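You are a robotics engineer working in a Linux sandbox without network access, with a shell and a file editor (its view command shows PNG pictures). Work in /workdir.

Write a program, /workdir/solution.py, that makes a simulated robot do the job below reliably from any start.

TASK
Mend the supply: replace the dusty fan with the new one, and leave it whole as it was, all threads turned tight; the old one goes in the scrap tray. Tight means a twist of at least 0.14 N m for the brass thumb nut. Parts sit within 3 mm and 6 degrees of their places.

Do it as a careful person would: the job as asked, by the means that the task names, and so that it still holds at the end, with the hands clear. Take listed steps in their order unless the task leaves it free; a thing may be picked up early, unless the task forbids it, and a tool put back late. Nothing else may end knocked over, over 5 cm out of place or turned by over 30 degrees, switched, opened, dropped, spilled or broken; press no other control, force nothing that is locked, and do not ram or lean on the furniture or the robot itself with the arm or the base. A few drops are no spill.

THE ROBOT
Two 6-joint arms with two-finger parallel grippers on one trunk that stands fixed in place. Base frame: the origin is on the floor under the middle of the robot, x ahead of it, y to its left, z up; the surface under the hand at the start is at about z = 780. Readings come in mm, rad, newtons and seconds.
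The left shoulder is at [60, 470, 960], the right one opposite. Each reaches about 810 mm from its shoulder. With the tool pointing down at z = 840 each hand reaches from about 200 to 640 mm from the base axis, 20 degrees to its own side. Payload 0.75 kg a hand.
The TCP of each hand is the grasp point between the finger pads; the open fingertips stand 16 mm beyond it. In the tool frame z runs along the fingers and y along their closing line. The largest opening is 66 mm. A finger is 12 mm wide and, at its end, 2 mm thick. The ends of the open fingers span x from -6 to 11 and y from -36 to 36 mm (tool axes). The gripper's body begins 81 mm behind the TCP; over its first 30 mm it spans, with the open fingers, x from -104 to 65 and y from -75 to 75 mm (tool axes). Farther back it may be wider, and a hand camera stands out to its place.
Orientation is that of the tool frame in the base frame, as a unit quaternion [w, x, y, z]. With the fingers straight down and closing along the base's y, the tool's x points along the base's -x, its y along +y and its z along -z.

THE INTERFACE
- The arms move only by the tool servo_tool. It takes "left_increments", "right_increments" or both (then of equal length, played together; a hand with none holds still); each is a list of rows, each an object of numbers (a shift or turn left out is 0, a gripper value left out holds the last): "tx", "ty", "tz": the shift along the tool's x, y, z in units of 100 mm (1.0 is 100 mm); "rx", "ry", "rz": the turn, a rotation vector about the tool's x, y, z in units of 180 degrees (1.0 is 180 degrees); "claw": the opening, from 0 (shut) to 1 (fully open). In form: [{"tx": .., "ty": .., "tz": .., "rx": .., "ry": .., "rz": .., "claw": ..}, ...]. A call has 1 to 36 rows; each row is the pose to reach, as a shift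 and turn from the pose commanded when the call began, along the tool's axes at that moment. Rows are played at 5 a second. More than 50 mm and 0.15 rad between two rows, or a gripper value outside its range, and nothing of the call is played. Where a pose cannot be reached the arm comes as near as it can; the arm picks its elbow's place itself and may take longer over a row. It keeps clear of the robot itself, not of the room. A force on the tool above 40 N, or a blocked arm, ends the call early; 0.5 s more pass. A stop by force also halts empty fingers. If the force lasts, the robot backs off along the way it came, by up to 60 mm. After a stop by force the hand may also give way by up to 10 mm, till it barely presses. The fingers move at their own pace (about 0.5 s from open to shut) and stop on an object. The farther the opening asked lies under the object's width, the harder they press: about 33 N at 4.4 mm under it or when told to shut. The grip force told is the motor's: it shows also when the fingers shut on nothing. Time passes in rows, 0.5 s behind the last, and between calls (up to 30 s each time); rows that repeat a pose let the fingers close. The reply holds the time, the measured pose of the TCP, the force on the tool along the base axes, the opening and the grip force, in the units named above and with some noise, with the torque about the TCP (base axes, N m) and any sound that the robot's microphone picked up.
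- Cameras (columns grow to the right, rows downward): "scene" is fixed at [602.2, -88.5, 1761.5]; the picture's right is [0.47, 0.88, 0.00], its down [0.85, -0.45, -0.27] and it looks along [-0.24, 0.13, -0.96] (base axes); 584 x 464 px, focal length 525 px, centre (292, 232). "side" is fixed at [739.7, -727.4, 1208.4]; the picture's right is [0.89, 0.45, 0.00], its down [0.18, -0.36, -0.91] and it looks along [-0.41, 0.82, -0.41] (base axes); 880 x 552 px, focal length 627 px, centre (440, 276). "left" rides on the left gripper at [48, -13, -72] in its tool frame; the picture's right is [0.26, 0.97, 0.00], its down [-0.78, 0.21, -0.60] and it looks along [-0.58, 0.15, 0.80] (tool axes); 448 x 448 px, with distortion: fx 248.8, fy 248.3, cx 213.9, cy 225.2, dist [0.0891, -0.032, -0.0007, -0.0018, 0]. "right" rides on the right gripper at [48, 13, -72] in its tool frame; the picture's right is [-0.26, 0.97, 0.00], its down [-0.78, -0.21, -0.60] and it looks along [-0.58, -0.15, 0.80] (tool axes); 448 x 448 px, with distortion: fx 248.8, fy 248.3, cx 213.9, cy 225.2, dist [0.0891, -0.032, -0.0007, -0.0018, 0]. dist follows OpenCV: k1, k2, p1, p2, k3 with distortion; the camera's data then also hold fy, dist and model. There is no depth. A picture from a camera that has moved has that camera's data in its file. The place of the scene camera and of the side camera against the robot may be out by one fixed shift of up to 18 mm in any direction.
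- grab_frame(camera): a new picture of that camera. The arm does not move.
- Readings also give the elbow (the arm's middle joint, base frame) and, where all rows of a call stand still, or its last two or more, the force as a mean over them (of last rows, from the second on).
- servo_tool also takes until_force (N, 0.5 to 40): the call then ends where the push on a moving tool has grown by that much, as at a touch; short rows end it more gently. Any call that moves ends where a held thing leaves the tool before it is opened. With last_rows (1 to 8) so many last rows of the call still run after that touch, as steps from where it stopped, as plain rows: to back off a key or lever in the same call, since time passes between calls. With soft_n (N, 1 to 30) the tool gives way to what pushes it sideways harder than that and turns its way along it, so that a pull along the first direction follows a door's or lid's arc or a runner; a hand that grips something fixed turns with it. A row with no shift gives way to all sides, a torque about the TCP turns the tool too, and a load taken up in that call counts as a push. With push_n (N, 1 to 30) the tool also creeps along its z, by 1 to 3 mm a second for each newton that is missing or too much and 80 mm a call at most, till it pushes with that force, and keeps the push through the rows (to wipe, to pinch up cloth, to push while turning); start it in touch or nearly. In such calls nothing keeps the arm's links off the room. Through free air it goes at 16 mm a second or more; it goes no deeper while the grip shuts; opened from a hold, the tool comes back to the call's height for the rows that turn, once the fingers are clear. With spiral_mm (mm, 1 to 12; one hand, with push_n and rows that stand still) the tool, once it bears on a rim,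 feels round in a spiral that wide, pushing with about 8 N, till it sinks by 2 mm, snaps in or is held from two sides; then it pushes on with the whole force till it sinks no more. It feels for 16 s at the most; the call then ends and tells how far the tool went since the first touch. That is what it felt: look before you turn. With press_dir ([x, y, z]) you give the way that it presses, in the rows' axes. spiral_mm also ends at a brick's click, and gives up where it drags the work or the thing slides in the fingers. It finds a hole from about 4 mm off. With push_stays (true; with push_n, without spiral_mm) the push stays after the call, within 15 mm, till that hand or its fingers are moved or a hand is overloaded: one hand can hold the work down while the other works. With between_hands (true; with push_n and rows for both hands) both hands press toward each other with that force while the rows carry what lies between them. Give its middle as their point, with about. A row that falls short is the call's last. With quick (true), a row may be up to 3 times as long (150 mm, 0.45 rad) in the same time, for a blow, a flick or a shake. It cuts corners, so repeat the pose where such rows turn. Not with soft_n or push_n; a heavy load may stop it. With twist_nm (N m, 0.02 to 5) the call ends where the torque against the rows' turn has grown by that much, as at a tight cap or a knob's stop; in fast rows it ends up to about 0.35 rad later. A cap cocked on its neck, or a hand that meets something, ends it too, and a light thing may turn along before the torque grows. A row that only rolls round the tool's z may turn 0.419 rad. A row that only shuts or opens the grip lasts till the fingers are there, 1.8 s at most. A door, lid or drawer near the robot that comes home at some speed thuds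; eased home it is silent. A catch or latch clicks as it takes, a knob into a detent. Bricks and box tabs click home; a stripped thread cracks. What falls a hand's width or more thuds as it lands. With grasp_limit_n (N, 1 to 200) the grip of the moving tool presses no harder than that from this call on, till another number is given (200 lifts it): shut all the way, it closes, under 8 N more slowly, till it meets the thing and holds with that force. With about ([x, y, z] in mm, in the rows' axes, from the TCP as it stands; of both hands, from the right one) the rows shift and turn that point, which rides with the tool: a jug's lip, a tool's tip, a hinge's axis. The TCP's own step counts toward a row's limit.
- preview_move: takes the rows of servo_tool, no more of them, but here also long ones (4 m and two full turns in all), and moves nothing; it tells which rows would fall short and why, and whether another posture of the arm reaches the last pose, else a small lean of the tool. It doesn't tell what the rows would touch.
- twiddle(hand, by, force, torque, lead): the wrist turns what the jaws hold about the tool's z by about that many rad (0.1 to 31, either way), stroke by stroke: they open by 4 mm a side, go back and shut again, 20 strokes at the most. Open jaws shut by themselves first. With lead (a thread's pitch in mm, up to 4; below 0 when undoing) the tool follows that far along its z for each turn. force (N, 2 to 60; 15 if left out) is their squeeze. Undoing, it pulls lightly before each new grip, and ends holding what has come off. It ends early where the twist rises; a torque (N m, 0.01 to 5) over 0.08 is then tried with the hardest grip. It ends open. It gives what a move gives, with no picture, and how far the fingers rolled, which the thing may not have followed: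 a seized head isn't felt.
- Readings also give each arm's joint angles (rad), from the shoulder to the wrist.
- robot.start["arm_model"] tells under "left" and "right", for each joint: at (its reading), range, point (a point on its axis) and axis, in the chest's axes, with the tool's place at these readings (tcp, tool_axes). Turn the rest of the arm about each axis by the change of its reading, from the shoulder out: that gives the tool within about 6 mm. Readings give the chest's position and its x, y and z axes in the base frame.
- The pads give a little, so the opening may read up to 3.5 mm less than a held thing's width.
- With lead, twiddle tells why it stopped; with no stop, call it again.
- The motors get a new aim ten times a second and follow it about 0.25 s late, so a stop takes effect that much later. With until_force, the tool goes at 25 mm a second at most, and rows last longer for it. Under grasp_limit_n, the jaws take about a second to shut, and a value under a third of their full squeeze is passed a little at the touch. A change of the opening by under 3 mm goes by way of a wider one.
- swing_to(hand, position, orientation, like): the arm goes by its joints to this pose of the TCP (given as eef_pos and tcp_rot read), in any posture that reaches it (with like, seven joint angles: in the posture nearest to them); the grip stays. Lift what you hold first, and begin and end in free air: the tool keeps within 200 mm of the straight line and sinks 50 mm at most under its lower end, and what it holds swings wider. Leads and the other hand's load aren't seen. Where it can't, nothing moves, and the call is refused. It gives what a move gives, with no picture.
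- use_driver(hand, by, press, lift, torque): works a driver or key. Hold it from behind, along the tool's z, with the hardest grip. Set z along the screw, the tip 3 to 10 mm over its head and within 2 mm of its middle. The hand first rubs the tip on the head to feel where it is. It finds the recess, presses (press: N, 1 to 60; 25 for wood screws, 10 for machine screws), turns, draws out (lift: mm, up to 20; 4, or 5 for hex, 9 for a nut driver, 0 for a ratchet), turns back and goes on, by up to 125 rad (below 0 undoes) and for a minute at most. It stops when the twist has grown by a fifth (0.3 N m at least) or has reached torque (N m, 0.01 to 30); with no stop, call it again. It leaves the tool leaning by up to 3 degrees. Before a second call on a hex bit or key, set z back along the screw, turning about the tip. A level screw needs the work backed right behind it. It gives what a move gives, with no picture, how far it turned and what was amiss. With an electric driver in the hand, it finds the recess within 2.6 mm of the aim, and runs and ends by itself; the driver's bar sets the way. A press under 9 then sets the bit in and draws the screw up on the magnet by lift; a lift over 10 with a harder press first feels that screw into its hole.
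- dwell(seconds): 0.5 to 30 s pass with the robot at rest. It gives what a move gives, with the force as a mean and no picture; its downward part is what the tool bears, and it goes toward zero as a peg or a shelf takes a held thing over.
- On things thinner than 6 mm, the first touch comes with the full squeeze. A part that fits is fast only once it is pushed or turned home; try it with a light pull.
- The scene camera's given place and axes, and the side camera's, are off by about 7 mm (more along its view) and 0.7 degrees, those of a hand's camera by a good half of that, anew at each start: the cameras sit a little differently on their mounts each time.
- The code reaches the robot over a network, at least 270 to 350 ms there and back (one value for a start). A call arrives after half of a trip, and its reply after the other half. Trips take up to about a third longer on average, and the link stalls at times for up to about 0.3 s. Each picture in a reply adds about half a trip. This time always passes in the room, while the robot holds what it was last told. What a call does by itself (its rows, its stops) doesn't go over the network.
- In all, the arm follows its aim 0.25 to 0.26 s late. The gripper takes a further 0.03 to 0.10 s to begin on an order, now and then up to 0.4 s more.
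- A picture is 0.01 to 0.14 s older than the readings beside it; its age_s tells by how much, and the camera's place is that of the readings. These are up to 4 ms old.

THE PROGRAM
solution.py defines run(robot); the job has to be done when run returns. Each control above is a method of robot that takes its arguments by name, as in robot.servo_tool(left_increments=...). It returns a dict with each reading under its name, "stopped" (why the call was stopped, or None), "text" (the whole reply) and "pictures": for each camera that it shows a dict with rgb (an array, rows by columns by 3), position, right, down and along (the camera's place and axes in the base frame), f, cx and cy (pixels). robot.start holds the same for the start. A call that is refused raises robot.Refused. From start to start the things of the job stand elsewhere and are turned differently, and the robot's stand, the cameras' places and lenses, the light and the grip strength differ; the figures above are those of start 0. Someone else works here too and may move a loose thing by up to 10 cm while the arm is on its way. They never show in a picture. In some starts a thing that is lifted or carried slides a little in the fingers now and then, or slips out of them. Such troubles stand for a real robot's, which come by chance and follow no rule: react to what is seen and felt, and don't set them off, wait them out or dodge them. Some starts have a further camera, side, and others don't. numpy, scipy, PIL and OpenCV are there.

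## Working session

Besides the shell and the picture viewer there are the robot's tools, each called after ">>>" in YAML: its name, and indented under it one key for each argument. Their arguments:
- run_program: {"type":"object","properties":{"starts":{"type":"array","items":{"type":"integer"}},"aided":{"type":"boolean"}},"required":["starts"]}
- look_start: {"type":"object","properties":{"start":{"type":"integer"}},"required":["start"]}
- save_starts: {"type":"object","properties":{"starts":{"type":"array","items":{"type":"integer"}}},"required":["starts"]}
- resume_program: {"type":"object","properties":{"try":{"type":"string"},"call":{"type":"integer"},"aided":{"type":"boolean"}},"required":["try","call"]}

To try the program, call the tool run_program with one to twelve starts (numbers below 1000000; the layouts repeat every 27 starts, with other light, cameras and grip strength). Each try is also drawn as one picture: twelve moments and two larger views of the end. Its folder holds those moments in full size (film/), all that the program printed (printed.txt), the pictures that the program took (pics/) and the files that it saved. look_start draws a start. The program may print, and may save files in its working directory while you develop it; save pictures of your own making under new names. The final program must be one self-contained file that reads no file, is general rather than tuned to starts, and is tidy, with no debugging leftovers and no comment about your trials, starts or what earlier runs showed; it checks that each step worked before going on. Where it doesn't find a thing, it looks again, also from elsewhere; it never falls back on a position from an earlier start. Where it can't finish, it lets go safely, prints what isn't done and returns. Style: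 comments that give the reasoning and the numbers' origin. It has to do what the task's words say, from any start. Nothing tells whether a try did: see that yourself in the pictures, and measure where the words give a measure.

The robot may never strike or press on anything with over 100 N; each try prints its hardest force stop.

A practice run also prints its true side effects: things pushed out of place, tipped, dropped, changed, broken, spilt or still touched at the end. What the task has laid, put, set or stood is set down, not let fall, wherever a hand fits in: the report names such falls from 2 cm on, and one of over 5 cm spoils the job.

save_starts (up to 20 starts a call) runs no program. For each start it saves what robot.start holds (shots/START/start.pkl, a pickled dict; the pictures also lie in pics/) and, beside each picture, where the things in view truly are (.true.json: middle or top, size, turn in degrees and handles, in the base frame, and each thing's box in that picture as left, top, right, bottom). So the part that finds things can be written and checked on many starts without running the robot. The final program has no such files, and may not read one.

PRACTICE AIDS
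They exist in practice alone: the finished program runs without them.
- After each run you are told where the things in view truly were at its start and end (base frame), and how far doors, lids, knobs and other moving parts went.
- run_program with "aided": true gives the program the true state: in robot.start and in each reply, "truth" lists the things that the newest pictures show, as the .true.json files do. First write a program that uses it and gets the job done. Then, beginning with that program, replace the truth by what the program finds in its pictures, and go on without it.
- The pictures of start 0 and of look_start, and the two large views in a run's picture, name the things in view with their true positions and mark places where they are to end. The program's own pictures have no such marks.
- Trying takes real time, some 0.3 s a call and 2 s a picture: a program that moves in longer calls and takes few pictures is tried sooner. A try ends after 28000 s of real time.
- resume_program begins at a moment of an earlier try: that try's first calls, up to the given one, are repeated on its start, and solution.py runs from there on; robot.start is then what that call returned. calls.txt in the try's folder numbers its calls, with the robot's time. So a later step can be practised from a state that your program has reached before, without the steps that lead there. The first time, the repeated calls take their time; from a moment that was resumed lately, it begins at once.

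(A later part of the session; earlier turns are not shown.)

```bash
cd /workdir; cat > tab.py <<'E'
import pickle, json, glob, numpy as np
for i in range(40):
    s=pickle.load(open(f'shots/{i}/start.pkl','rb'))
    T={}
    for c in ['scene','side','left','right']:
        try: t=json.load(open(f'shots/{i}/pics/000_{c}.true.json'))['things']
        except: continue
        for k,x in enumerate(t):
            T.setdefault(x['name'],[])
            key=(tuple(x.get('centre',x.get('top'))),x['yaw'],tuple(x['size']))
            if key not in T[x['name']]: T[x['name']].append(key)
    print(i, list(s['pictures']), s['left_eef_pos'], s['right_eef_pos'], s['chest position'])
    for n,v in T.items():
        if n!='scrap': print('    ',n,v)
E
python3 tab.py
```

```text
0 ['scene', 'right', 'left', 'side'] [340.4, 91.2, 1008.5] [339.6, -241.8, 1049.0] [-0.1, 0.0, 960.2]
     power supply [((368.0, -54.0, 822.0), -134.0, (150.0, 86.0, 85.0))]
     new fan [((567.0, 233.0, 790.0), -159.0, (50.0, 50.0, 20.0))]
     fan guard [((351.0, -72.0, 853.0), -134.0, (50.0, 50.0, 7.0))]
     brass thumb nut [((350.0, -43.0, 864.0), -134.0, (20.0, 20.0, 14.0)), ((351.0, -100.0, 864.0), -134.0, (20.0, 20.0, 14.0))]
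     dusty fan [((351.0, -72.0, 840.0), -134.0, (50.0, 50.0, 20.0))]
     scrap tray [((492.0, -252.0, 794.0), -71.0, (130.0, 110.0, 28.0))]
1 ['scene', 'right', 'left', 'side'] [330.5, 123.5, 1038.2] [322.5, -142.3, 1032.7] [0.1, 0.2, 959.8]
     power supply [((464.0, -31.0, 822.0), -135.0, (150.0, 86.0, 85.0))]
     new fan [((420.0, 131.0, 790.0), 144.0, (50.0, 50.0, 20.0))]
     fan guard [((446.0, -49.0, 853.0), -135.0, (50.0, 50.0, 7.0))]
     brass thumb nut [((446.0, -20.0, 864.0), -135.0, (20.0, 20.0, 14.0)), ((446.0, -77.0, 864.0), -135.0, (20.0, 20.0, 14.0))]
     dusty fan [((446.0, -49.0, 840.0), -135.0, (50.0, 50.0, 20.0))]
     scrap tray [((369.0, -222.0, 794.0), -57.0, (130.0, 110.0, 28.0))]
2 ['scene', 'right', 'left', 'side'] [407.6, 248.4, 1010.3] [341.7, -85.7, 1030.8] [0.1, 0.0, 959.9]
     power supply [((441.0, 145.0, 822.0), -108.0, (150.0, 86.0, 85.0))]
     new fan [((601.0, 99.0, 790.0), 79.0, (50.0, 50.0, 20.0))]
     fan guard [((433.0, 121.0, 853.0), -108.0, (50.0, 50.0, 7.0))]
     brass thumb nut [((420.0, 146.0, 864.0), -108.0, (20.0, 20.0, 14.0)), ((446.0, 96.0, 864.0), -108.0, (20.0, 20.0, 14.0))]
     dusty fan [((433.0, 121.0, 840.0), -108.0, (50.0, 50.0, 20.0))]
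     scrap tray [((513.0, -25.0, 794.0), -89.0, (130.0, 110.0, 28.0))]
3 ['scene', 'right', 'left', 'side'] [295.8, 194.3, 1107.8] [278.4, -75.0, 1083.0] [0.1, -0.1, 960.1]
     power supply [((493.0, 83.0, 822.0), -131.0, (150.0, 86.0, 85.0))]
     new fan [((662.0, 143.0, 790.0), -126.0, (50.0, 50.0, 20.0))]
     fan guard [((476.0, 64.0, 853.0), -131.0, (50.0, 50.0, 7.0))]
     brass thumb nut [((475.0, 92.0, 864.0), -131.0, (20.0, 20.0, 14.0)), ((478.0, 36.0, 864.0), -131.0, (20.0, 20.0, 14.0))]
     dusty fan [((476.0, 64.0, 840.0), -131.0, (50.0, 50.0, 20.0))]
     scrap tray [((549.0, -157.0, 794.0), -115.0, (130.0, 110.0, 28.0))]
4 ['scene', 'right', 'left', 'side'] [274.6, 90.1, 1084.8] [363.4, -203.9, 1010.1] [-0.1, 0.1, 959.9]
     power supply [((392.0, -16.0, 822.0), -114.0, (150.0, 86.0, 85.0))]
     new fan [((614.0, 200.0, 790.0), -148.0, (50.0, 50.0, 20.0))]
     fan guard [((382.0, -38.0, 853.0), -114.0, (50.0, 50.0, 7.0))]
     brass thumb nut [((372.0, -12.0, 864.0), -114.0, (20.0, 20.0, 14.0)), ((391.0, -65.0, 864.0), -114.0, (20.0, 20.0, 14.0))]
     dusty fan [((382.0, -38.0, 840.0), -114.0, (50.0, 50.0, 20.0))]
     scrap tray [((569.0, -55.0, 794.0), 150.0, (130.0, 110.0, 28.0))]
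5 ['scene', 'right', 'left', 'side'] [322.2, 144.5, 1010.3] [376.0, -179.9, 1009.5] [0.0, 0.0, 959.9]
     power supply [((460.0, -15.0, 822.0), -110.0, (150.0, 86.0, 85.0))]
     new fan [((452.0, 153.0, 790.0), 128.0, (50.0, 50.0, 20.0))]
     fan guard [((452.0, -39.0, 853.0), -110.0, (50.0, 50.0, 7.0))]
     brass thumb nut [((440.0, -13.0, 864.0), -110.0, (20.0, 20.0, 14.0)), ((464.0, -64.0, 864.0), -110.0, (20.0, 20.0, 14.0))]
     dusty fan [((452.0, -39.0, 840.0), -110.0, (50.0, 50.0, 20.0))]
     scrap tray [((488.0, -216.0, 794.0), -107.0, (130.0, 110.0, 28.0))]
6 ['scene', 'right', 'left', 'side'] [312.6, 165.8, 1051.0] [340.0, -92.7, 1009.2] [0.0, -0.0, 960.0]
     power supply [((383.0, 95.0, 822.0), -71.0, (150.0, 86.0, 85.0))]
     new fan [((511.0, 208.0, 790.0), -1.0, (50.0, 50.0, 20.0))]
     fan guard [((391.0, 71.0, 853.0), -71.0, (50.0, 50.0, 7.0))]
     brass thumb nut [((366.0, 83.0, 864.0), -71.0, (20.0, 20.0, 14.0)), ((417.0, 59.0, 864.0), -71.0, (20.0, 20.0, 14.0))]
     dusty fan [((391.0, 71.0, 840.0), -71.0, (50.0, 50.0, 20.0))]
     scrap tray [((541.0, -140.0, 794.0), 26.0, (130.0, 110.0, 28.0))]
7 ['scene', 'right', 'left', 'side'] [327.3, 133.2, 1009.8] [331.5, -120.3, 1009.8] [0.1, 0.0, 960.0]
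     power supply [((433.0, 80.0, 822.0), -95.0, (150.0, 86.0, 85.0))]
     new fan [((541.0, 27.0, 790.0), 2.0, (50.0, 50.0, 20.0))]
     fan guard [((431.0, 55.0, 853.0), -95.0, (50.0, 50.0, 7.0))]
     brass thumb nut [((413.0, 77.0, 864.0), -95.0, (20.0, 20.0, 14.0)), ((449.0, 33.0, 864.0), -95.0, (20.0, 20.0, 14.0))]
     dusty fan [((431.0, 55.0, 840.0), -95.0, (50.0, 50.0, 20.0))]
     scrap tray [((515.0, -147.0, 794.0), -107.0, (130.0, 110.0, 28.0))]
8 ['scene', 'right', 'left', 'side'] [275.9, 85.4, 1072.9] [298.6, -188.3, 1123.3] [-0.1, -0.0, 960.1]
     power supply [((476.0, -70.0, 822.0), -112.0, (150.0, 86.0, 85.0))]
     new fan [((541.0, 159.0, 790.0), -41.0, (50.0, 50.0, 20.0))]
     fan guard [((467.0, -93.0, 853.0), -112.0, (50.0, 50.0, 7.0))]
     brass thumb nut [((456.0, -67.0, 864.0), -112.0, (20.0, 20.0, 14.0)), ((478.0, -119.0, 864.0), -112.0, (20.0, 20.0, 14.0))]
     dusty fan [((467.0, -93.0, 840.0), -112.0, (50.0, 50.0, 20.0))]
     scrap tray [((504.0, -255.0, 794.0), -73.0, (130.0, 110.0, 28.0))]
9 ['scene', 'right', 'left', 'side'] [317.7, 154.4, 1066.9] [344.2, -75.3, 1008.8] [-0.0, -0.1, 960.0]
     power supply [((422.0, 132.0, 822.0), -102.0, (150.0, 86.0, 85.0))]
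     new fan [((536.0, -27.0, 790.0), -114.0, (50.0, 50.0, 20.0))]
     fan guard [((416.0, 107.0, 853.0), -102.0, (50.0, 50.0, 7.0))]
     brass thumb nut [((401.0, 131.0, 864.0), -102.0, (20.0, 20.0, 14.0)), ((432.0, 83.0, 864.0), -102.0, (20.0, 20.0, 14.0))]
     dusty fan [((416.0, 107.0, 840.0), -102.0, (50.0, 50.0, 20.0))]
     scrap tray [((405.0, -165.0, 794.0), -57.0, (130.0, 110.0, 28.0))]
10 ['scene', 'right', 'left', 'side'] [326.2, 135.0, 1010.1] [307.5, -174.7, 1089.3] [-0.2, -0.1, 960.0]
     power supply [((349.0, -3.0, 822.0), -119.0, (150.0, 86.0, 85.0))]
     new fan [((474.0, 136.0, 790.0), -46.0, (50.0, 50.0, 20.0))]
     fan guard [((337.0, -25.0, 853.0), -119.0, (50.0, 50.0, 7.0))]
     brass thumb nut [((329.0, 2.0, 864.0), -119.0, (20.0, 20.0, 14.0)), ((345.0, -52.0, 864.0), -119.0, (20.0, 20.0, 14.0))]
     dusty fan [((337.0, -25.0, 840.0), -119.0, (50.0, 50.0, 20.0))]
     scrap tray [((375.0, -220.0, 794.0), -96.0, (130.0, 110.0, 28.0))]
11 ['scene', 'right', 'left', 'side'] [349.7, 41.0, 1008.3] [309.0, -171.6, 1080.3] [-0.1, -0.1, 960.2]
     power supply [((396.0, -65.0, 822.0), -63.0, (150.0, 86.0, 85.0))]
     new fan [((527.0, 62.0, 790.0), 103.0, (50.0, 50.0, 20.0))]
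     fan guard [((408.0, -87.0, 853.0), -63.0, (50.0, 50.0, 7.0))]
     brass thumb nut [((381.0, -78.0, 864.0), -63.0, (20.0, 20.0, 14.0)), ((434.0, -96.0, 864.0), -63.0, (20.0, 20.0, 14.0))]
     dusty fan [((408.0, -87.0, 840.0), -63.0, (50.0, 50.0, 20.0))]
     scrap tray [((376.0, -247.0, 794.0), -89.0, (130.0, 110.0, 28.0))]
12 ['scene', 'right', 'left', 'side'] [375.1, 182.7, 1009.8] [337.3, -101.1, 1009.4] [-0.1, 0.0, 960.0]
     power supply [((437.0, 83.0, 822.0), -133.0, (150.0, 86.0, 85.0))]
     new fan [((353.0, -91.0, 790.0), -50.0, (50.0, 50.0, 20.0))]
     fan guard [((420.0, 65.0, 853.0), -133.0, (50.0, 50.0, 7.0))]
     brass thumb nut [((419.0, 93.0, 864.0), -133.0, (20.0, 20.0, 14.0)), ((422.0, 36.0, 864.0), -133.0, (20.0, 20.0, 14.0))]
     dusty fan [((420.0, 65.0, 840.0), -133.0, (50.0, 50.0, 20.0))]
     scrap tray [((425.0, -257.0, 794.0), -65.0, (130.0, 110.0, 28.0))]
13 ['scene', 'right', 'left', 'side'] [339.9, 93.1, 1040.9] [375.2, -181.6, 1009.5] [-0.1, -0.1, 960.0]
     power supply [((329.0, -46.0, 822.0), -119.0, (150.0, 86.0, 85.0))]
     new fan [((520.0, 168.0, 790.0), -30.0, (50.0, 50.0, 20.0))]
     fan guard [((317.0, -68.0, 853.0), -119.0, (50.0, 50.0, 7.0))]
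     brass thumb nut [((309.0, -41.0, 864.0), -119.0, (20.0, 20.0, 14.0)), ((324.0, -95.0, 864.0), -119.0, (20.0, 20.0, 14.0))]
     dusty fan [((317.0, -68.0, 840.0), -119.0, (50.0, 50.0, 20.0))]
     scrap tray [((516.0, -75.0, 794.0), -48.0, (130.0, 110.0, 28.0))]
14 ['scene', 'right', 'left', 'side'] [280.0, 71.4, 1076.0] [303.9, -180.5, 1086.7] [0.0, -0.1, 960.1]
     power supply [((421.0, -10.0, 822.0), -66.0, (150.0, 86.0, 85.0))]
     new fan [((440.0, 197.0, 790.0), 109.0, (50.0, 50.0, 20.0))]
     fan guard [((431.0, -33.0, 853.0), -66.0, (50.0, 50.0, 7.0))]
     brass thumb nut [((405.0, -23.0, 864.0), -66.0, (20.0, 20.0, 14.0)), ((458.0, -43.0, 864.0), -66.0, (20.0, 20.0, 14.0))]
     dusty fan [((431.0, -33.0, 840.0), -66.0, (50.0, 50.0, 20.0))]
     scrap tray [((390.0, -239.0, 794.0), -127.0, (130.0, 110.0, 28.0))]
15 ['scene', 'right', 'left', 'side'] [274.6, 90.2, 1071.0] [359.8, -270.1, 1083.8] [0.1, -0.0, 959.9]
     power supply [((382.0, -55.0, 822.0), -14.0, (150.0, 86.0, 85.0))]
     new fan [((327.0, 103.0, 790.0), 166.0, (50.0, 50.0, 20.0))]
     fan guard [((406.0, -61.0, 853.0), -14.0, (50.0, 50.0, 7.0))]
     brass thumb nut [((382.0, -76.0, 864.0), -14.0, (20.0, 20.0, 14.0)), ((431.0, -46.0, 864.0), -14.0, (20.0, 20.0, 14.0))]
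     dusty fan [((406.0, -61.0, 840.0), -14.0, (50.0, 50.0, 20.0))]
     scrap tray [((355.0, -258.0, 794.0), -105.0, (130.0, 110.0, 28.0))]
16 ['scene', 'right', 'left', 'side'] [320.5, 148.3, 1009.9] [276.6, -82.6, 1081.3] [-0.2, -0.1, 959.8]
     power supply [((441.0, 68.0, 822.0), -171.0, (150.0, 86.0, 85.0))]
     new fan [((557.0, -38.0, 790.0), -12.0, (50.0, 50.0, 20.0))]
     fan guard [((416.0, 64.0, 853.0), -171.0, (50.0, 50.0, 7.0))]
     brass thumb nut [((432.0, 87.0, 864.0), -171.0, (20.0, 20.0, 14.0)), ((400.0, 41.0, 864.0), -171.0, (20.0, 20.0, 14.0))]
     dusty fan [((416.0, 64.0, 840.0), -171.0, (50.0, 50.0, 20.0))]
     scrap tray [((494.0, -187.0, 794.0), 34.0, (130.0, 110.0, 28.0))]
17 ['scene', 'right', 'left', 'side'] [281.7, 64.1, 1066.8] [338.1, -245.5, 1100.5] [0.0, -0.1, 960.0]
     power supply [((498.0, -120.0, 822.0), -137.0, (150.0, 86.0, 85.0))]
     new fan [((498.0, 56.0, 790.0), -30.0, (50.0, 50.0, 20.0))]
     fan guard [((479.0, -137.0, 853.0), -137.0, (50.0, 50.0, 7.0))]
     brass thumb nut [((480.0, -109.0, 864.0), -137.0, (20.0, 20.0, 14.0)), ((479.0, -166.0, 864.0), -137.0, (20.0, 20.0, 14.0))]
     dusty fan [((479.0, -137.0, 840.0), -137.0, (50.0, 50.0, 20.0))]
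     scrap tray [((429.0, -316.0, 794.0), -95.0, (130.0, 110.0, 28.0))]
18 ['scene', 'right', 'left', 'side'] [287.6, 19.1, 1042.6] [344.8, -372.3, 1112.6] [0.0, -0.2, 960.2]
     power supply [((377.0, -158.0, 822.0), -21.0, (150.0, 86.0, 85.0))]
     new fan [((516.0, -30.0, 790.0), -113.0, (50.0, 50.0, 20.0))]
     fan guard [((401.0, -167.0, 853.0), -21.0, (50.0, 50.0, 7.0))]
     brass thumb nut [((375.0, -178.0, 864.0), -21.0, (20.0, 20.0, 14.0)), ((427.0, -156.0, 864.0), -21.0, (20.0, 20.0, 14.0))]
     dusty fan [((401.0, -167.0, 840.0), -21.0, (50.0, 50.0, 20.0))]
     scrap tray [((393.0, -346.0, 794.0), -61.0, (130.0, 110.0, 28.0))]
19 ['scene', 'right', 'left', 'side'] [273.7, 92.9, 1087.4] [301.1, -185.6, 1088.9] [0.0, -0.0, 960.0]
     power supply [((440.0, -107.0, 822.0), -56.0, (150.0, 86.0, 85.0))]
     new fan [((477.0, 167.0, 790.0), -139.0, (50.0, 50.0, 20.0))]
     fan guard [((454.0, -128.0, 853.0), -56.0, (50.0, 50.0, 7.0))]
     brass thumb nut [((426.0, -122.0, 864.0), -56.0, (20.0, 20.0, 14.0)), ((481.0, -133.0, 864.0), -56.0, (20.0, 20.0, 14.0))]
     dusty fan [((454.0, -128.0, 840.0), -56.0, (50.0, 50.0, 20.0))]
20 ['scene', 'right', 'left', 'side'] [332.2, 119.5, 1009.6] [321.7, -144.9, 1010.2] [0.1, -0.0, 960.0]
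     power supply [((335.0, -3.0, 822.0), -122.0, (150.0, 86.0, 85.0))]
     new fan [((505.0, -61.0, 790.0), -72.0, (50.0, 50.0, 20.0))]
     fan guard [((322.0, -24.0, 853.0), -122.0, (50.0, 50.0, 7.0))]
     brass thumb nut [((316.0, 4.0, 864.0), -122.0, (20.0, 20.0, 14.0)), ((328.0, -51.0, 864.0), -122.0, (20.0, 20.0, 14.0))]
     dusty fan [((322.0, -24.0, 840.0), -122.0, (50.0, 50.0, 20.0))]
     scrap tray [((511.0, 58.0, 794.0), 177.0, (130.0, 110.0, 28.0))]
21 ['scene', 'right', 'left', 'side'] [370.0, 192.8, 1009.6] [275.2, -87.2, 1061.5] [-0.0, 0.1, 960.1]
     power supply [((412.0, 66.0, 822.0), -138.0, (150.0, 86.0, 85.0))]
     new fan [((502.0, 297.0, 790.0), -175.0, (50.0, 50.0, 20.0))]
     fan guard [((394.0, 50.0, 853.0), -138.0, (50.0, 50.0, 7.0))]
     brass thumb nut [((395.0, 78.0, 864.0), -138.0, (20.0, 20.0, 14.0)), ((392.0, 21.0, 864.0), -138.0, (20.0, 20.0, 14.0))]
     dusty fan [((394.0, 50.0, 840.0), -138.0, (50.0, 50.0, 20.0))]
     scrap tray [((421.0, -167.0, 794.0), -77.0, (130.0, 110.0, 28.0))]
22 ['scene', 'right', 'left', 'side'] [326.3, 134.0, 1009.7] [269.9, -102.2, 1057.3] [0.1, -0.1, 960.0]
     power supply [((344.0, -24.0, 822.0), -67.0, (150.0, 86.0, 85.0))]
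     new fan [((566.0, 144.0, 790.0), -153.0, (50.0, 50.0, 20.0))]
     fan guard [((354.0, -47.0, 853.0), -67.0, (50.0, 50.0, 7.0))]
     brass thumb nut [((328.0, -36.0, 864.0), -67.0, (20.0, 20.0, 14.0)), ((380.0, -58.0, 864.0), -67.0, (20.0, 20.0, 14.0))]
     dusty fan [((354.0, -47.0, 840.0), -67.0, (50.0, 50.0, 20.0))]
     scrap tray [((497.0, -9.0, 794.0), -78.0, (130.0, 110.0, 28.0))]
23 ['scene', 'right', 'left', 'side'] [334.8, 111.8, 1009.8] [330.0, -124.8, 1009.8] [-0.1, -0.2, 959.9]
     power supply [((406.0, -12.0, 822.0), -156.0, (150.0, 86.0, 85.0))]
     new fan [((374.0, 299.0, 790.0), 115.0, (50.0, 50.0, 20.0))]
     fan guard [((383.0, -22.0, 853.0), -156.0, (50.0, 50.0, 7.0))]
     brass thumb nut [((394.0, 4.0, 864.0), -156.0, (20.0, 20.0, 14.0)), ((373.0, -48.0, 864.0), -156.0, (20.0, 20.0, 14.0))]
     dusty fan [((383.0, -22.0, 840.0), -156.0, (50.0, 50.0, 20.0))]
     scrap tray [((436.0, -190.0, 794.0), -123.0, (130.0, 110.0, 28.0))]
24 ['scene', 'right', 'left', 'side'] [287.6, 1.3, 1007.8] [335.8, -317.5, 1133.0] [0.1, -0.1, 960.3]
     power supply [((459.0, -188.0, 822.0), -110.0, (150.0, 86.0, 85.0))]
     new fan [((563.0, 1.0, 790.0), -47.0, (50.0, 50.0, 20.0))]
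     fan guard [((451.0, -211.0, 853.0), -110.0, (50.0, 50.0, 7.0))]
     brass thumb nut [((439.0, -186.0, 864.0), -110.0, (20.0, 20.0, 14.0)), ((463.0, -237.0, 864.0), -110.0, (20.0, 20.0, 14.0))]
     dusty fan [((451.0, -211.0, 840.0), -110.0, (50.0, 50.0, 20.0))]
25 ['scene', 'right', 'left', 'side'] [313.2, 164.1, 1091.1] [271.6, -98.5, 1081.3] [0.1, 0.1, 959.9]
     power supply [((484.0, 90.0, 822.0), -149.0, (150.0, 86.0, 85.0))]
     new fan [((622.0, 175.0, 790.0), -87.0, (50.0, 50.0, 20.0))]
     fan guard [((463.0, 77.0, 853.0), -149.0, (50.0, 50.0, 7.0))]
     brass thumb nut [((470.0, 105.0, 864.0), -149.0, (20.0, 20.0, 14.0)), ((456.0, 50.0, 864.0), -149.0, (20.0, 20.0, 14.0))]
     dusty fan [((463.0, 77.0, 840.0), -149.0, (50.0, 50.0, 20.0))]
     scrap tray [((357.0, -90.0, 794.0), 76.0, (130.0, 110.0, 28.0))]
26 ['scene', 'right', 'left', 'side'] [351.1, 227.1, 1070.1] [344.5, -72.9, 1009.3] [-0.0, 0.1, 960.1]
     power supply [((448.0, 96.0, 822.0), -106.0, (150.0, 86.0, 85.0))]
     new fan [((463.0, 232.0, 790.0), 49.0, (50.0, 50.0, 20.0))]
     fan guard [((441.0, 72.0, 853.0), -106.0, (50.0, 50.0, 7.0))]
     brass thumb nut [((427.0, 97.0, 864.0), -106.0, (20.0, 20.0, 14.0)), ((454.0, 48.0, 864.0), -106.0, (20.0, 20.0, 14.0))]
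     dusty fan [((441.0, 72.0, 840.0), -106.0, (50.0, 50.0, 20.0))]
     scrap tray [((482.0, -126.0, 794.0), -120.0, (130.0, 110.0, 28.0))]
27 ['scene', 'right', 'left', 'side'] [334.9, 110.5, 1009.9] [346.5, -232.5, 1092.5] [0.0, 0.1, 960.1]
     power supply [((368.0, -54.0, 822.0), -134.0, (150.0, 86.0, 85.0))]
     new fan [((567.0, 233.0, 790.0), -159.0, (50.0, 50.0, 20.0))]
     fan guard [((351.0, -72.0, 853.0), -134.0, (50.0, 50.0, 7.0))]
     brass thumb nut [((350.0, -43.0, 864.0), -134.0, (20.0, 20.0, 14.0)), ((351.0, -100.0, 864.0), -134.0, (20.0, 20.0, 14.0))]
     dusty fan [((351.0, -72.0, 840.0), -134.0, (50.0, 50.0, 20.0))]
     scrap tray [((492.0, -252.0, 794.0), -71.0, (130.0, 110.0, 28.0))]
28 ['scene', 'right', 'left', 'side'] [344.5, 73.9, 1008.9] [351.8, -224.5, 1034.3] [0.2, -0.1, 960.0]
     power supply [((464.0, -31.0, 822.0), -135.0, (150.0, 86.0, 85.0))]
     new fan [((420.0, 131.0, 790.0), 144.0, (50.0, 50.0, 20.0))]
     fan guard [((446.0, -49.0, 853.0), -135.0, (50.0, 50.0, 7.0))]
     brass thumb nut [((446.0, -20.0, 864.0), -135.0, (20.0, 20.0, 14.0)), ((446.0, -77.0, 864.0), -135.0, (20.0, 20.0, 14.0))]
     dusty fan [((446.0, -49.0, 840.0), -135.0, (50.0, 50.0, 20.0))]
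     scrap tray [((369.0, -222.0, 794.0), -57.0, (130.0, 110.0, 28.0))]
29 ['scene', 'right', 'left', 'side'] [383.1, 258.0, 1068.6] [339.8, -93.0, 1009.2] [-0.0, -0.1, 960.0]
     power supply [((441.0, 145.0, 822.0), -108.0, (150.0, 86.0, 85.0))]
     new fan [((601.0, 99.0, 790.0), 79.0, (50.0, 50.0, 20.0))]
     fan guard [((433.0, 121.0, 853.0), -108.0, (50.0, 50.0, 7.0))]
     brass thumb nut [((420.0, 146.0, 864.0), -108.0, (20.0, 20.0, 14.0)), ((446.0, 96.0, 864.0), -108.0, (20.0, 20.0, 14.0))]
     dusty fan [((433.0, 121.0, 840.0), -108.0, (50.0, 50.0, 20.0))]
     scrap tray [((513.0, -25.0, 794.0), -89.0, (130.0, 110.0, 28.0))]
30 ['scene', 'right', 'left', 'side'] [323.1, 142.6, 1010.0] [329.3, -125.3, 1009.9] [0.1, -0.1, 959.9]
     power supply [((493.0, 83.0, 822.0), -131.0, (150.0, 86.0, 85.0))]
     new fan [((662.0, 143.0, 790.0), -126.0, (50.0, 50.0, 20.0))]
     fan guard [((476.0, 64.0, 853.0), -131.0, (50.0, 50.0, 7.0))]
     brass thumb nut [((475.0, 92.0, 864.0), -131.0, (20.0, 20.0, 14.0)), ((478.0, 36.0, 864.0), -131.0, (20.0, 20.0, 14.0))]
     dusty fan [((476.0, 64.0, 840.0), -131.0, (50.0, 50.0, 20.0))]
     scrap tray [((549.0, -157.0, 794.0), -115.0, (130.0, 110.0, 28.0))]
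31 ['scene', 'right', 'left', 'side'] [321.6, 146.2, 1009.9] [325.1, -137.0, 1059.8] [-0.1, -0.0, 960.0]
     power supply [((392.0, -16.0, 822.0), -114.0, (150.0, 86.0, 85.0))]
     new fan [((614.0, 200.0, 790.0), -148.0, (50.0, 50.0, 20.0))]
     fan guard [((382.0, -38.0, 853.0), -114.0, (50.0, 50.0, 7.0))]
     brass thumb nut [((372.0, -12.0, 864.0), -114.0, (20.0, 20.0, 14.0)), ((391.0, -65.0, 864.0), -114.0, (20.0, 20.0, 14.0))]
     dusty fan [((382.0, -38.0, 840.0), -114.0, (50.0, 50.0, 20.0))]
     scrap tray [((569.0, -55.0, 794.0), 150.0, (130.0, 110.0, 28.0))]
32 ['scene', 'right', 'left', 'side'] [279.9, 70.4, 1070.1] [357.2, -215.9, 1032.8] [-0.1, -0.0, 959.9]
     power supply [((460.0, -15.0, 822.0), -110.0, (150.0, 86.0, 85.0))]
     new fan [((452.0, 153.0, 790.0), 128.0, (50.0, 50.0, 20.0))]
     fan guard [((452.0, -39.0, 853.0), -110.0, (50.0, 50.0, 7.0))]
     brass thumb nut [((440.0, -13.0, 864.0), -110.0, (20.0, 20.0, 14.0)), ((464.0, -64.0, 864.0), -110.0, (20.0, 20.0, 14.0))]
     dusty fan [((452.0, -39.0, 840.0), -110.0, (50.0, 50.0, 20.0))]
     scrap tray [((488.0, -215.0, 794.0), -107.0, (130.0, 110.0, 28.0))]
33 ['scene', 'right', 'left', 'side'] [340.8, 242.6, 1086.8] [342.4, -84.0, 1042.7] [0.1, -0.1, 959.9]
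     power supply [((383.0, 95.0, 822.0), -71.0, (150.0, 86.0, 85.0))]
     new fan [((511.0, 208.0, 790.0), -1.0, (50.0, 50.0, 20.0))]
     fan guard [((391.0, 71.0, 853.0), -71.0, (50.0, 50.0, 7.0))]
     brass thumb nut [((366.0, 83.0, 864.0), -71.0, (20.0, 20.0, 14.0)), ((417.0, 59.0, 864.0), -71.0, (20.0, 20.0, 14.0))]
     dusty fan [((391.0, 71.0, 840.0), -71.0, (50.0, 50.0, 20.0))]
     scrap tray [((541.0, -140.0, 794.0), 26.0, (130.0, 110.0, 28.0))]
34 ['scene', 'right', 'left', 'side'] [327.6, 132.2, 1009.9] [272.3, -95.7, 1084.3] [-0.0, -0.0, 960.0]
     power supply [((433.0, 80.0, 822.0), -95.0, (150.0, 86.0, 85.0))]
     new fan [((541.0, 27.0, 790.0), 2.0, (50.0, 50.0, 20.0))]
     fan guard [((431.0, 55.0, 853.0), -95.0, (50.0, 50.0, 7.0))]
     brass thumb nut [((413.0, 77.0, 864.0), -95.0, (20.0, 20.0, 14.0)), ((449.0, 33.0, 864.0), -95.0, (20.0, 20.0, 14.0))]
     dusty fan [((431.0, 55.0, 840.0), -95.0, (50.0, 50.0, 20.0))]
     scrap tray [((515.0, -147.0, 794.0), -107.0, (130.0, 110.0, 28.0))]
35 ['scene', 'right', 'left', 'side'] [336.1, 104.6, 1009.2] [313.2, -161.2, 1059.3] [-0.1, -0.1, 960.1]
     power supply [((476.0, -70.0, 822.0), -112.0, (150.0, 86.0, 85.0))]
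     new fan [((541.0, 159.0, 790.0), -41.0, (50.0, 50.0, 20.0))]
     fan guard [((467.0, -93.0, 853.0), -112.0, (50.0, 50.0, 7.0))]
     brass thumb nut [((456.0, -67.0, 864.0), -112.0, (20.0, 20.0, 14.0)), ((478.0, -119.0, 864.0), -112.0, (20.0, 20.0, 14.0))]
     dusty fan [((467.0, -93.0, 840.0), -112.0, (50.0, 50.0, 20.0))]
     scrap tray [((504.0, -255.0, 794.0), -73.0, (130.0, 110.0, 28.0))]
36 ['scene', 'right', 'left', 'side'] [318.3, 153.8, 1067.1] [273.7, -90.1, 1061.8] [-0.0, 0.1, 960.0]
     power supply [((422.0, 131.0, 822.0), -102.0, (150.0, 86.0, 85.0))]
     new fan [((536.0, -27.0, 790.0), -114.0, (50.0, 50.0, 20.0))]
     fan guard [((416.0, 107.0, 853.0), -102.0, (50.0, 50.0, 7.0))]
     brass thumb nut [((401.0, 131.0, 864.0), -102.0, (20.0, 20.0, 14.0)), ((432.0, 83.0, 864.0), -102.0, (20.0, 20.0, 14.0))]
     dusty fan [((416.0, 107.0, 840.0), -102.0, (50.0, 50.0, 20.0))]
     scrap tray [((405.0, -165.0, 794.0), -57.0, (130.0, 110.0, 28.0))]
37 ['scene', 'right', 'left', 'side'] [330.7, 123.0, 1009.9] [312.7, -164.6, 1081.9] [0.0, -0.1, 960.0]
     power supply [((349.0, -3.0, 822.0), -119.0, (150.0, 86.0, 85.0))]
     new fan [((474.0, 136.0, 790.0), -46.0, (50.0, 50.0, 20.0))]
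     fan guard [((337.0, -25.0, 853.0), -119.0, (50.0, 50.0, 7.0))]
     brass thumb nut [((329.0, 2.0, 864.0), -119.0, (20.0, 20.0, 14.0)), ((345.0, -52.0, 864.0), -119.0, (20.0, 20.0, 14.0))]
     dusty fan [((337.0, -25.0, 840.0), -119.0, (50.0, 50.0, 20.0))]
     scrap tray [((375.0, -220.0, 794.0), -96.0, (130.0, 110.0, 28.0))]
38 ['scene', 'right', 'left', 'side'] [349.1, 42.7, 1008.3] [348.6, -230.1, 1042.6] [0.1, 0.1, 960.2]
     power supply [((396.0, -65.0, 822.0), -63.0, (150.0, 86.0, 85.0))]
     new fan [((527.0, 62.0, 790.0), 103.0, (50.0, 50.0, 20.0))]
     fan guard [((408.0, -87.0, 853.0), -63.0, (50.0, 50.0, 7.0))]
     brass thumb nut [((381.0, -78.0, 864.0), -63.0, (20.0, 20.0, 14.0)), ((434.0, -96.0, 864.0), -63.0, (20.0, 20.0, 14.0))]
     dusty fan [((408.0, -87.0, 840.0), -63.0, (50.0, 50.0, 20.0))]
     scrap tray [((376.0, -247.0, 794.0), -89.0, (130.0, 110.0, 28.0))]
39 ['scene', 'right', 'left', 'side'] [367.8, 197.1, 1010.1] [269.3, -104.1, 1058.6] [0.1, 0.1, 960.1]
     power supply [((437.0, 83.0, 822.0), -133.0, (150.0, 86.0, 85.0))]
     new fan [((353.0, -91.0, 790.0), -50.0, (50.0, 50.0, 20.0))]
     fan guard [((420.0, 65.0, 853.0), -133.0, (50.0, 50.0, 7.0))]
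     brass thumb nut [((419.0, 93.0, 864.0), -133.0, (20.0, 20.0, 14.0)), ((422.0, 36.0, 864.0), -133.0, (20.0, 20.0, 14.0))]
     dusty fan [((420.0, 65.0, 840.0), -133.0, (50.0, 50.0, 20.0))]
     scrap tray [((425.0, -257.0, 794.0), -65.0, (130.0, 110.0, 28.0))]
```

```bash
cd /workdir; mkdir -p v; python3 -c "
import pickle,cv2,numpy as np
for k in range(3):
    ims=[]
    for i in range(k*12,k*12+12):
        s=pickle.load(open(f'shots/{i}/start.pkl','rb'))
        im=s['pictures']['scene']['rgb'][:,:,::-1].copy()
        im=cv2.resize(im,(500,397))
        cv2.putText(im,str(i),(5,25),0,0.9,(0,255,255),2)
        ims.append(im)
    cv2.imwrite(f'v/scenes{k}.png',np.vstack([np.hstack(ims[r*4:r*4+4]) for r in range(3)]))
"
```

```text
(no output)
```

View /workdir/v/scenes0.png

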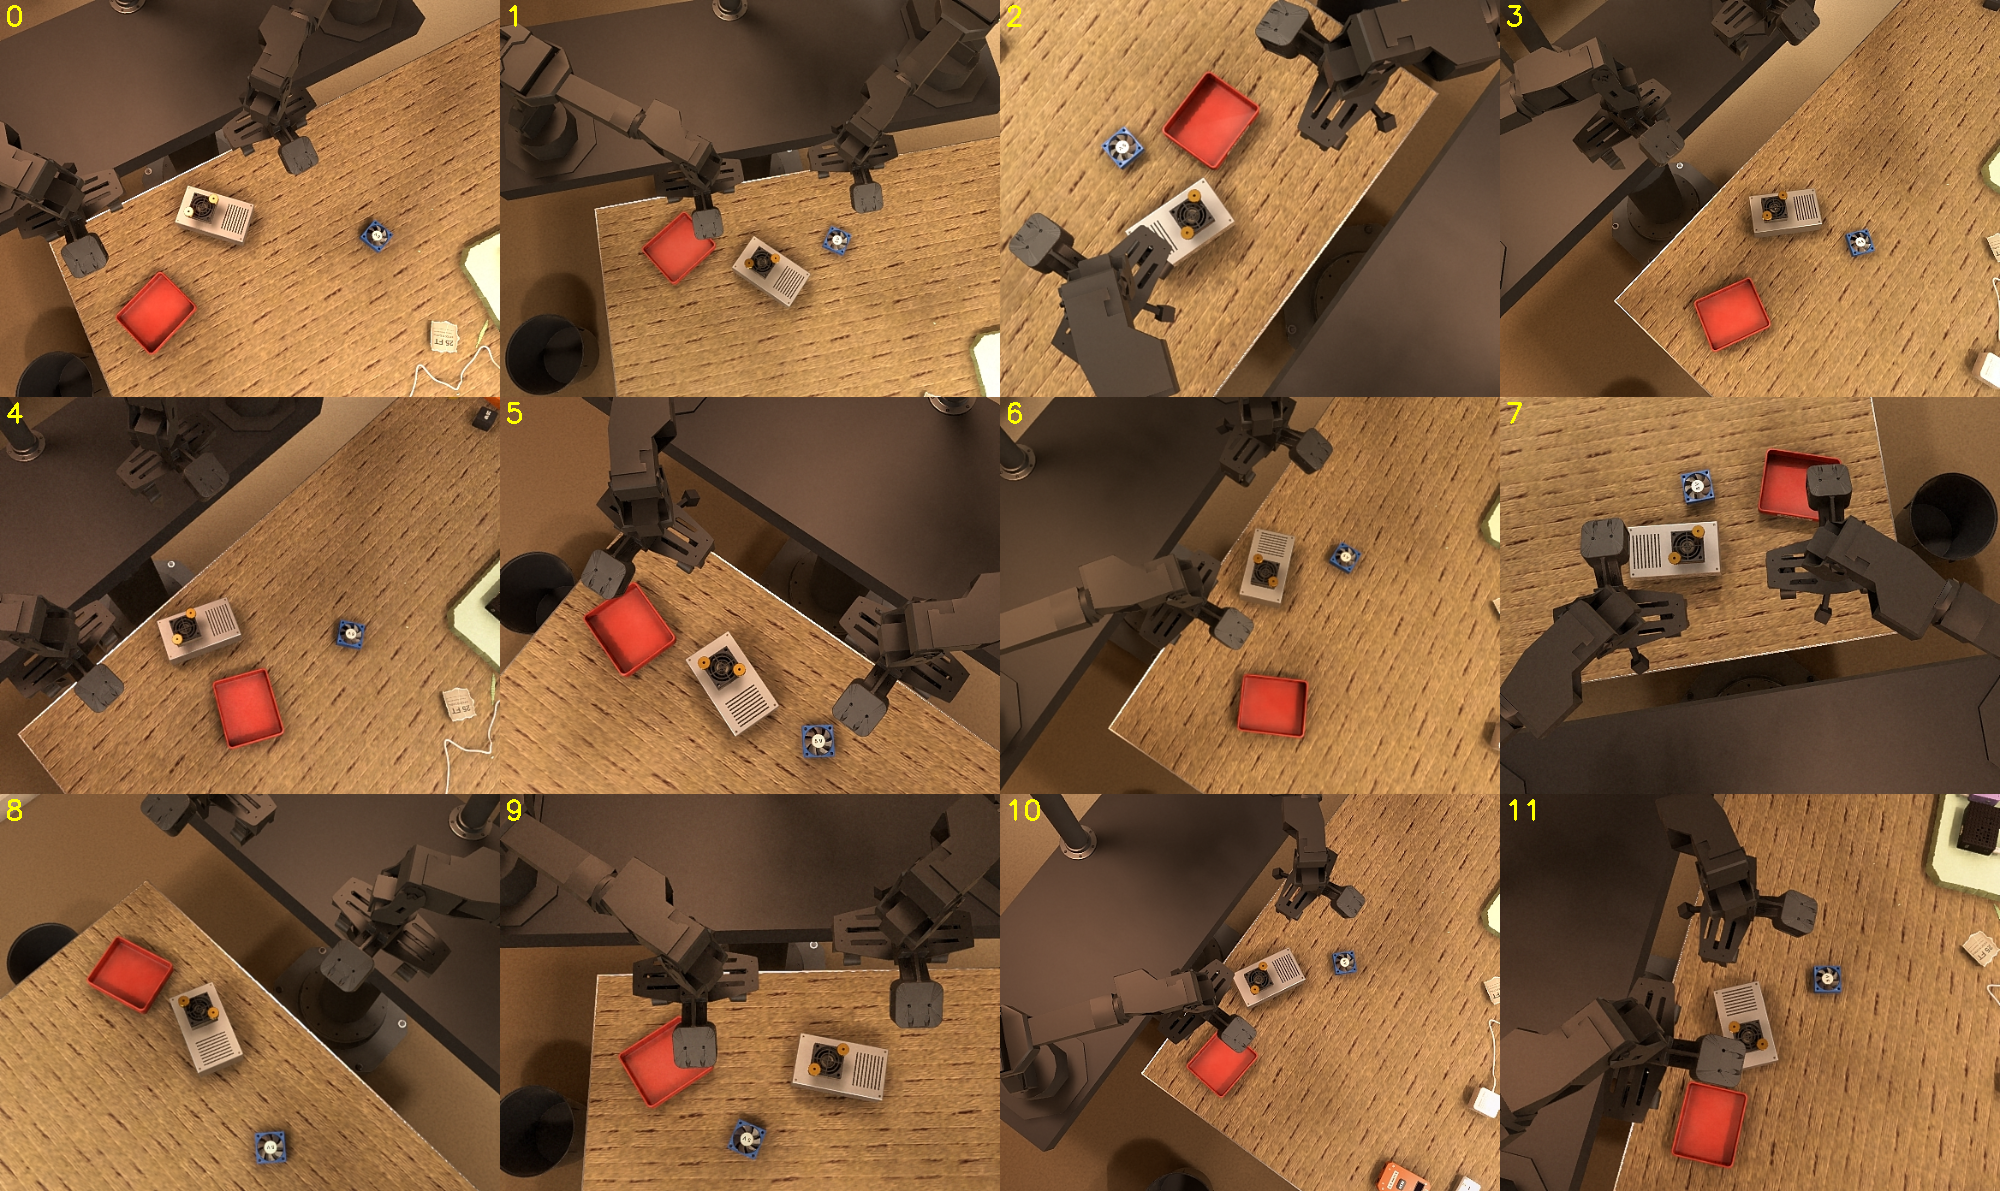

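View /workdir/v/scenes1.png

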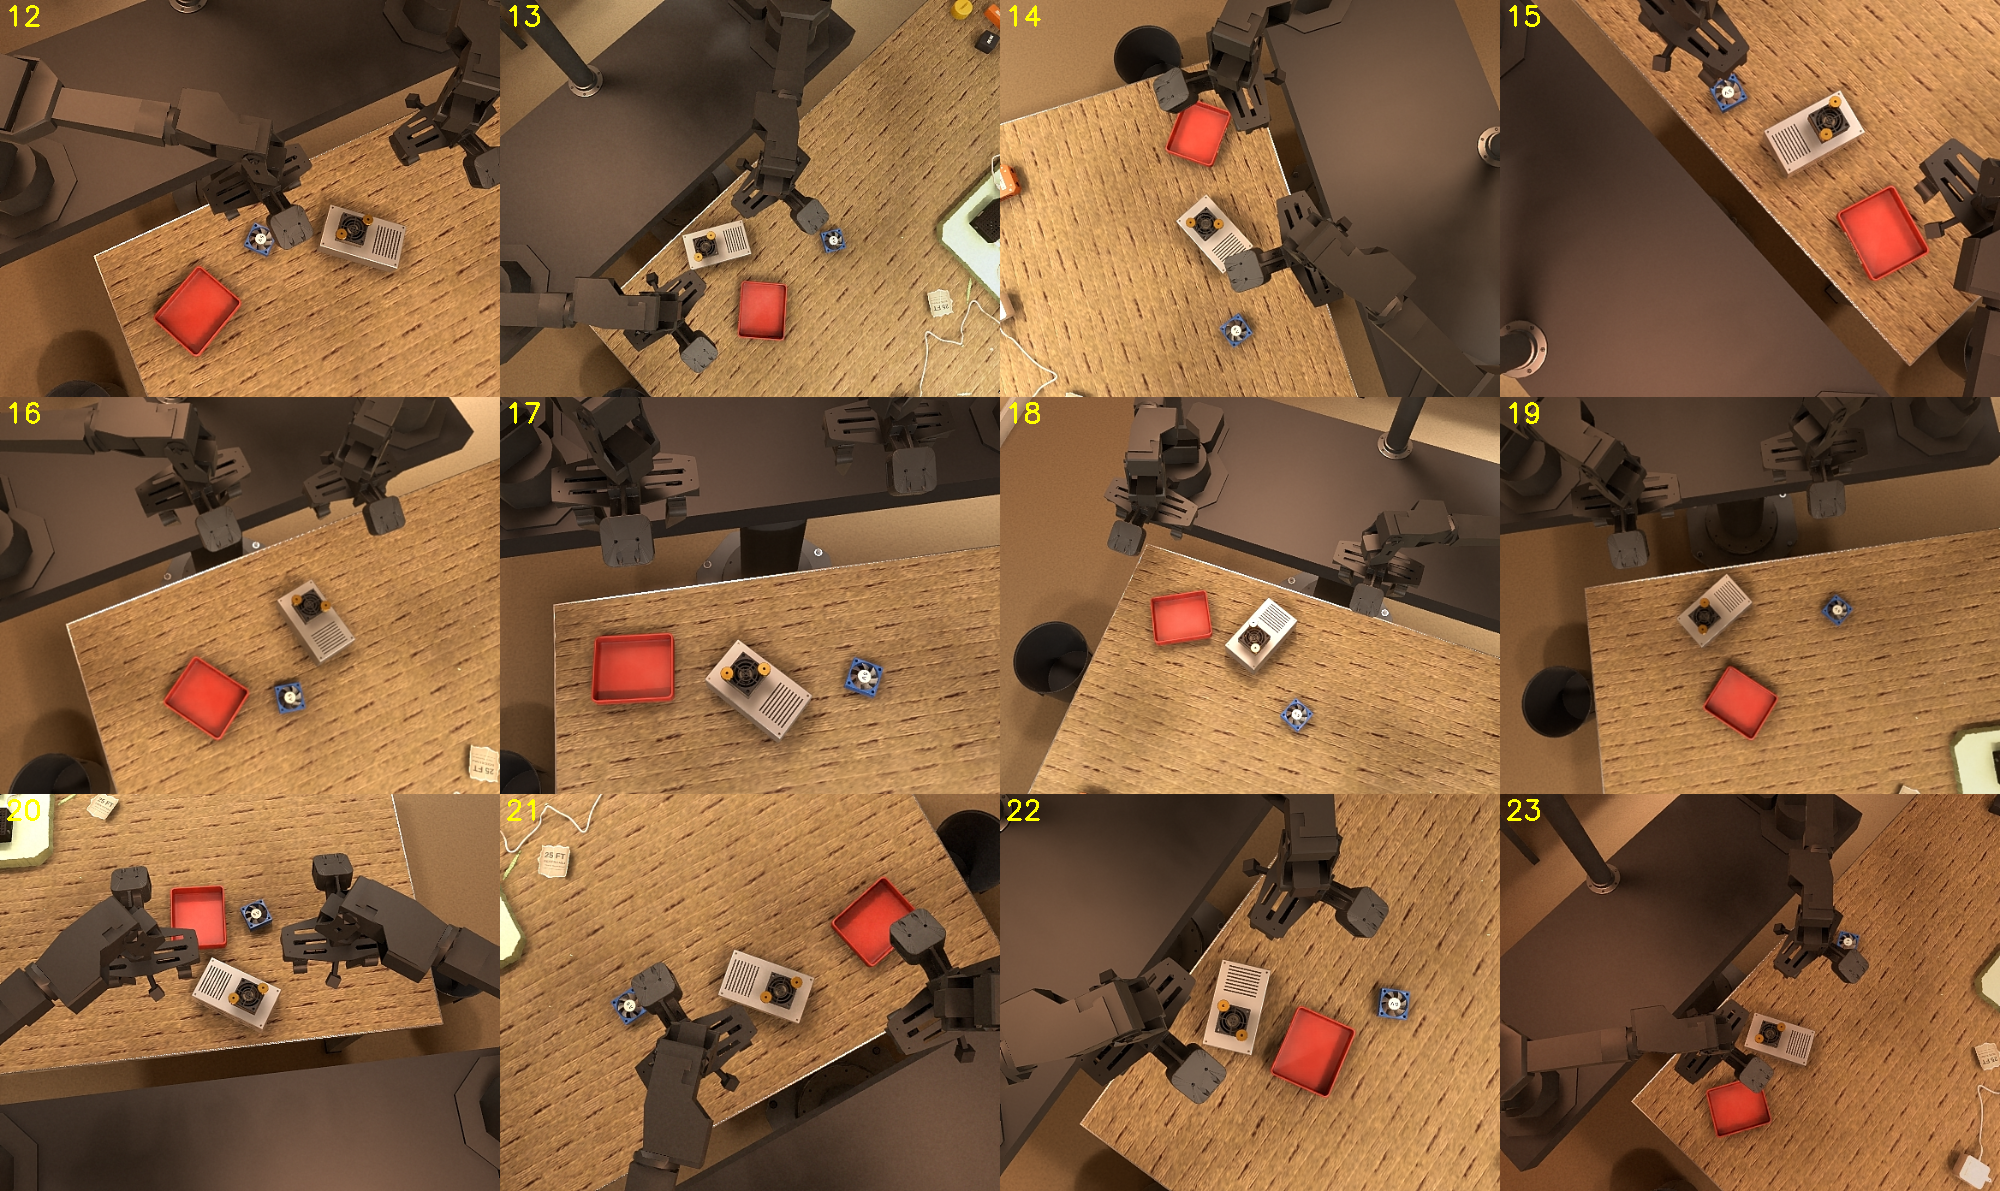

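```bash
cd /workdir
cat > solution.py <<'E'
import numpy as np, pickle
from scipy.spatial.transform import Rotation as Rot

def qR(q): return Rot.from_quat([q[1],q[2],q[3],q[0]]).as_matrix()
def Rq(R):
    x,y,z,w=Rot.from_matrix(R).as_quat(); return [w,x,y,z]
def down(yaw):
    return Rot.from_euler('z',yaw,degrees=True).as_matrix()@np.diag([-1.,1,-1])
LOG=[]
def run(robot):
    s=robot.start
    print([a for a in dir(robot) if not a.startswith('_')])
    print(s['truth'])
    T={t['name']:t for t in s['truth']} if isinstance(s['truth'],list) else None
    cmd={h:(np.array(s[h+'_eef_pos']),qR(s[h+'_tcp_rot'])) for h in ('left','right')}
    def move(h,p,R,claw=None,**kw):
        p0,R0=cmd[h]
        d=R0.T@(np.array(p)-p0); rv=Rot.from_matrix(R0.T@R).as_rotvec()
        n=int(max(1,np.ceil(np.linalg.norm(d)/25),np.ceil(np.linalg.norm(rv)/0.12)))
        rows=[]
        for k in list(range(1,n+1))+[n,n]:
            a=k/n
            r=dict(tx=d[0]*a/100,ty=d[1]*a/100,tz=d[2]*a/100,rx=rv[0]*a/np.pi,ry=rv[1]*a/np.pi,rz=rv[2]*a/np.pi)
            if claw is not None: r['claw']=claw
            rows.append(r)
        r=robot.servo_tool(**{h+'_increments':rows},**kw)
        cmd[h]=(np.array(p,float),R)
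        print('cmd',p,'got',r[h+'_eef_pos'],np.degrees(Rot.from_matrix(qR(r[h+'_tcp_rot'])@R.T).as_rotvec()).round(2),r[h+'_contact_force'],r['stopped'],list(r.get('pictures',{})))
        LOG.append(r)
        return r
    def grab(c):
        r=robot.grab_frame(camera=c); LOG.append(r); return r
    r=move('left',[340,300,1010],down(0))
    print(r['text']); print(r.keys())
    r=grab('scene'); print(r['text']); print(r.keys())
    c=np.array([351,-72.])
    for z in (1000,950,920,900):
        r=move('right',[c[0],c[1],z],down(-44))
        grab('right')
    for g in (0.75,0.5,0.3,0.0,1.0):
        move('right',[c[0],c[1],900],down(-44),claw=g); grab('right')
    grab('side')
    move('right',[c[0],c[1],1000],down(-44))
    move('right',[340,-300,1000],down(0))
    for z in (1000,900,850,820):
        move('left',[567,233,z],down(21)); grab('left')
    move('left',[567,233,1000],down(21))
    pickle.dump(LOG,open('log.pkl','wb'))
E
```

```text
(no output)
```

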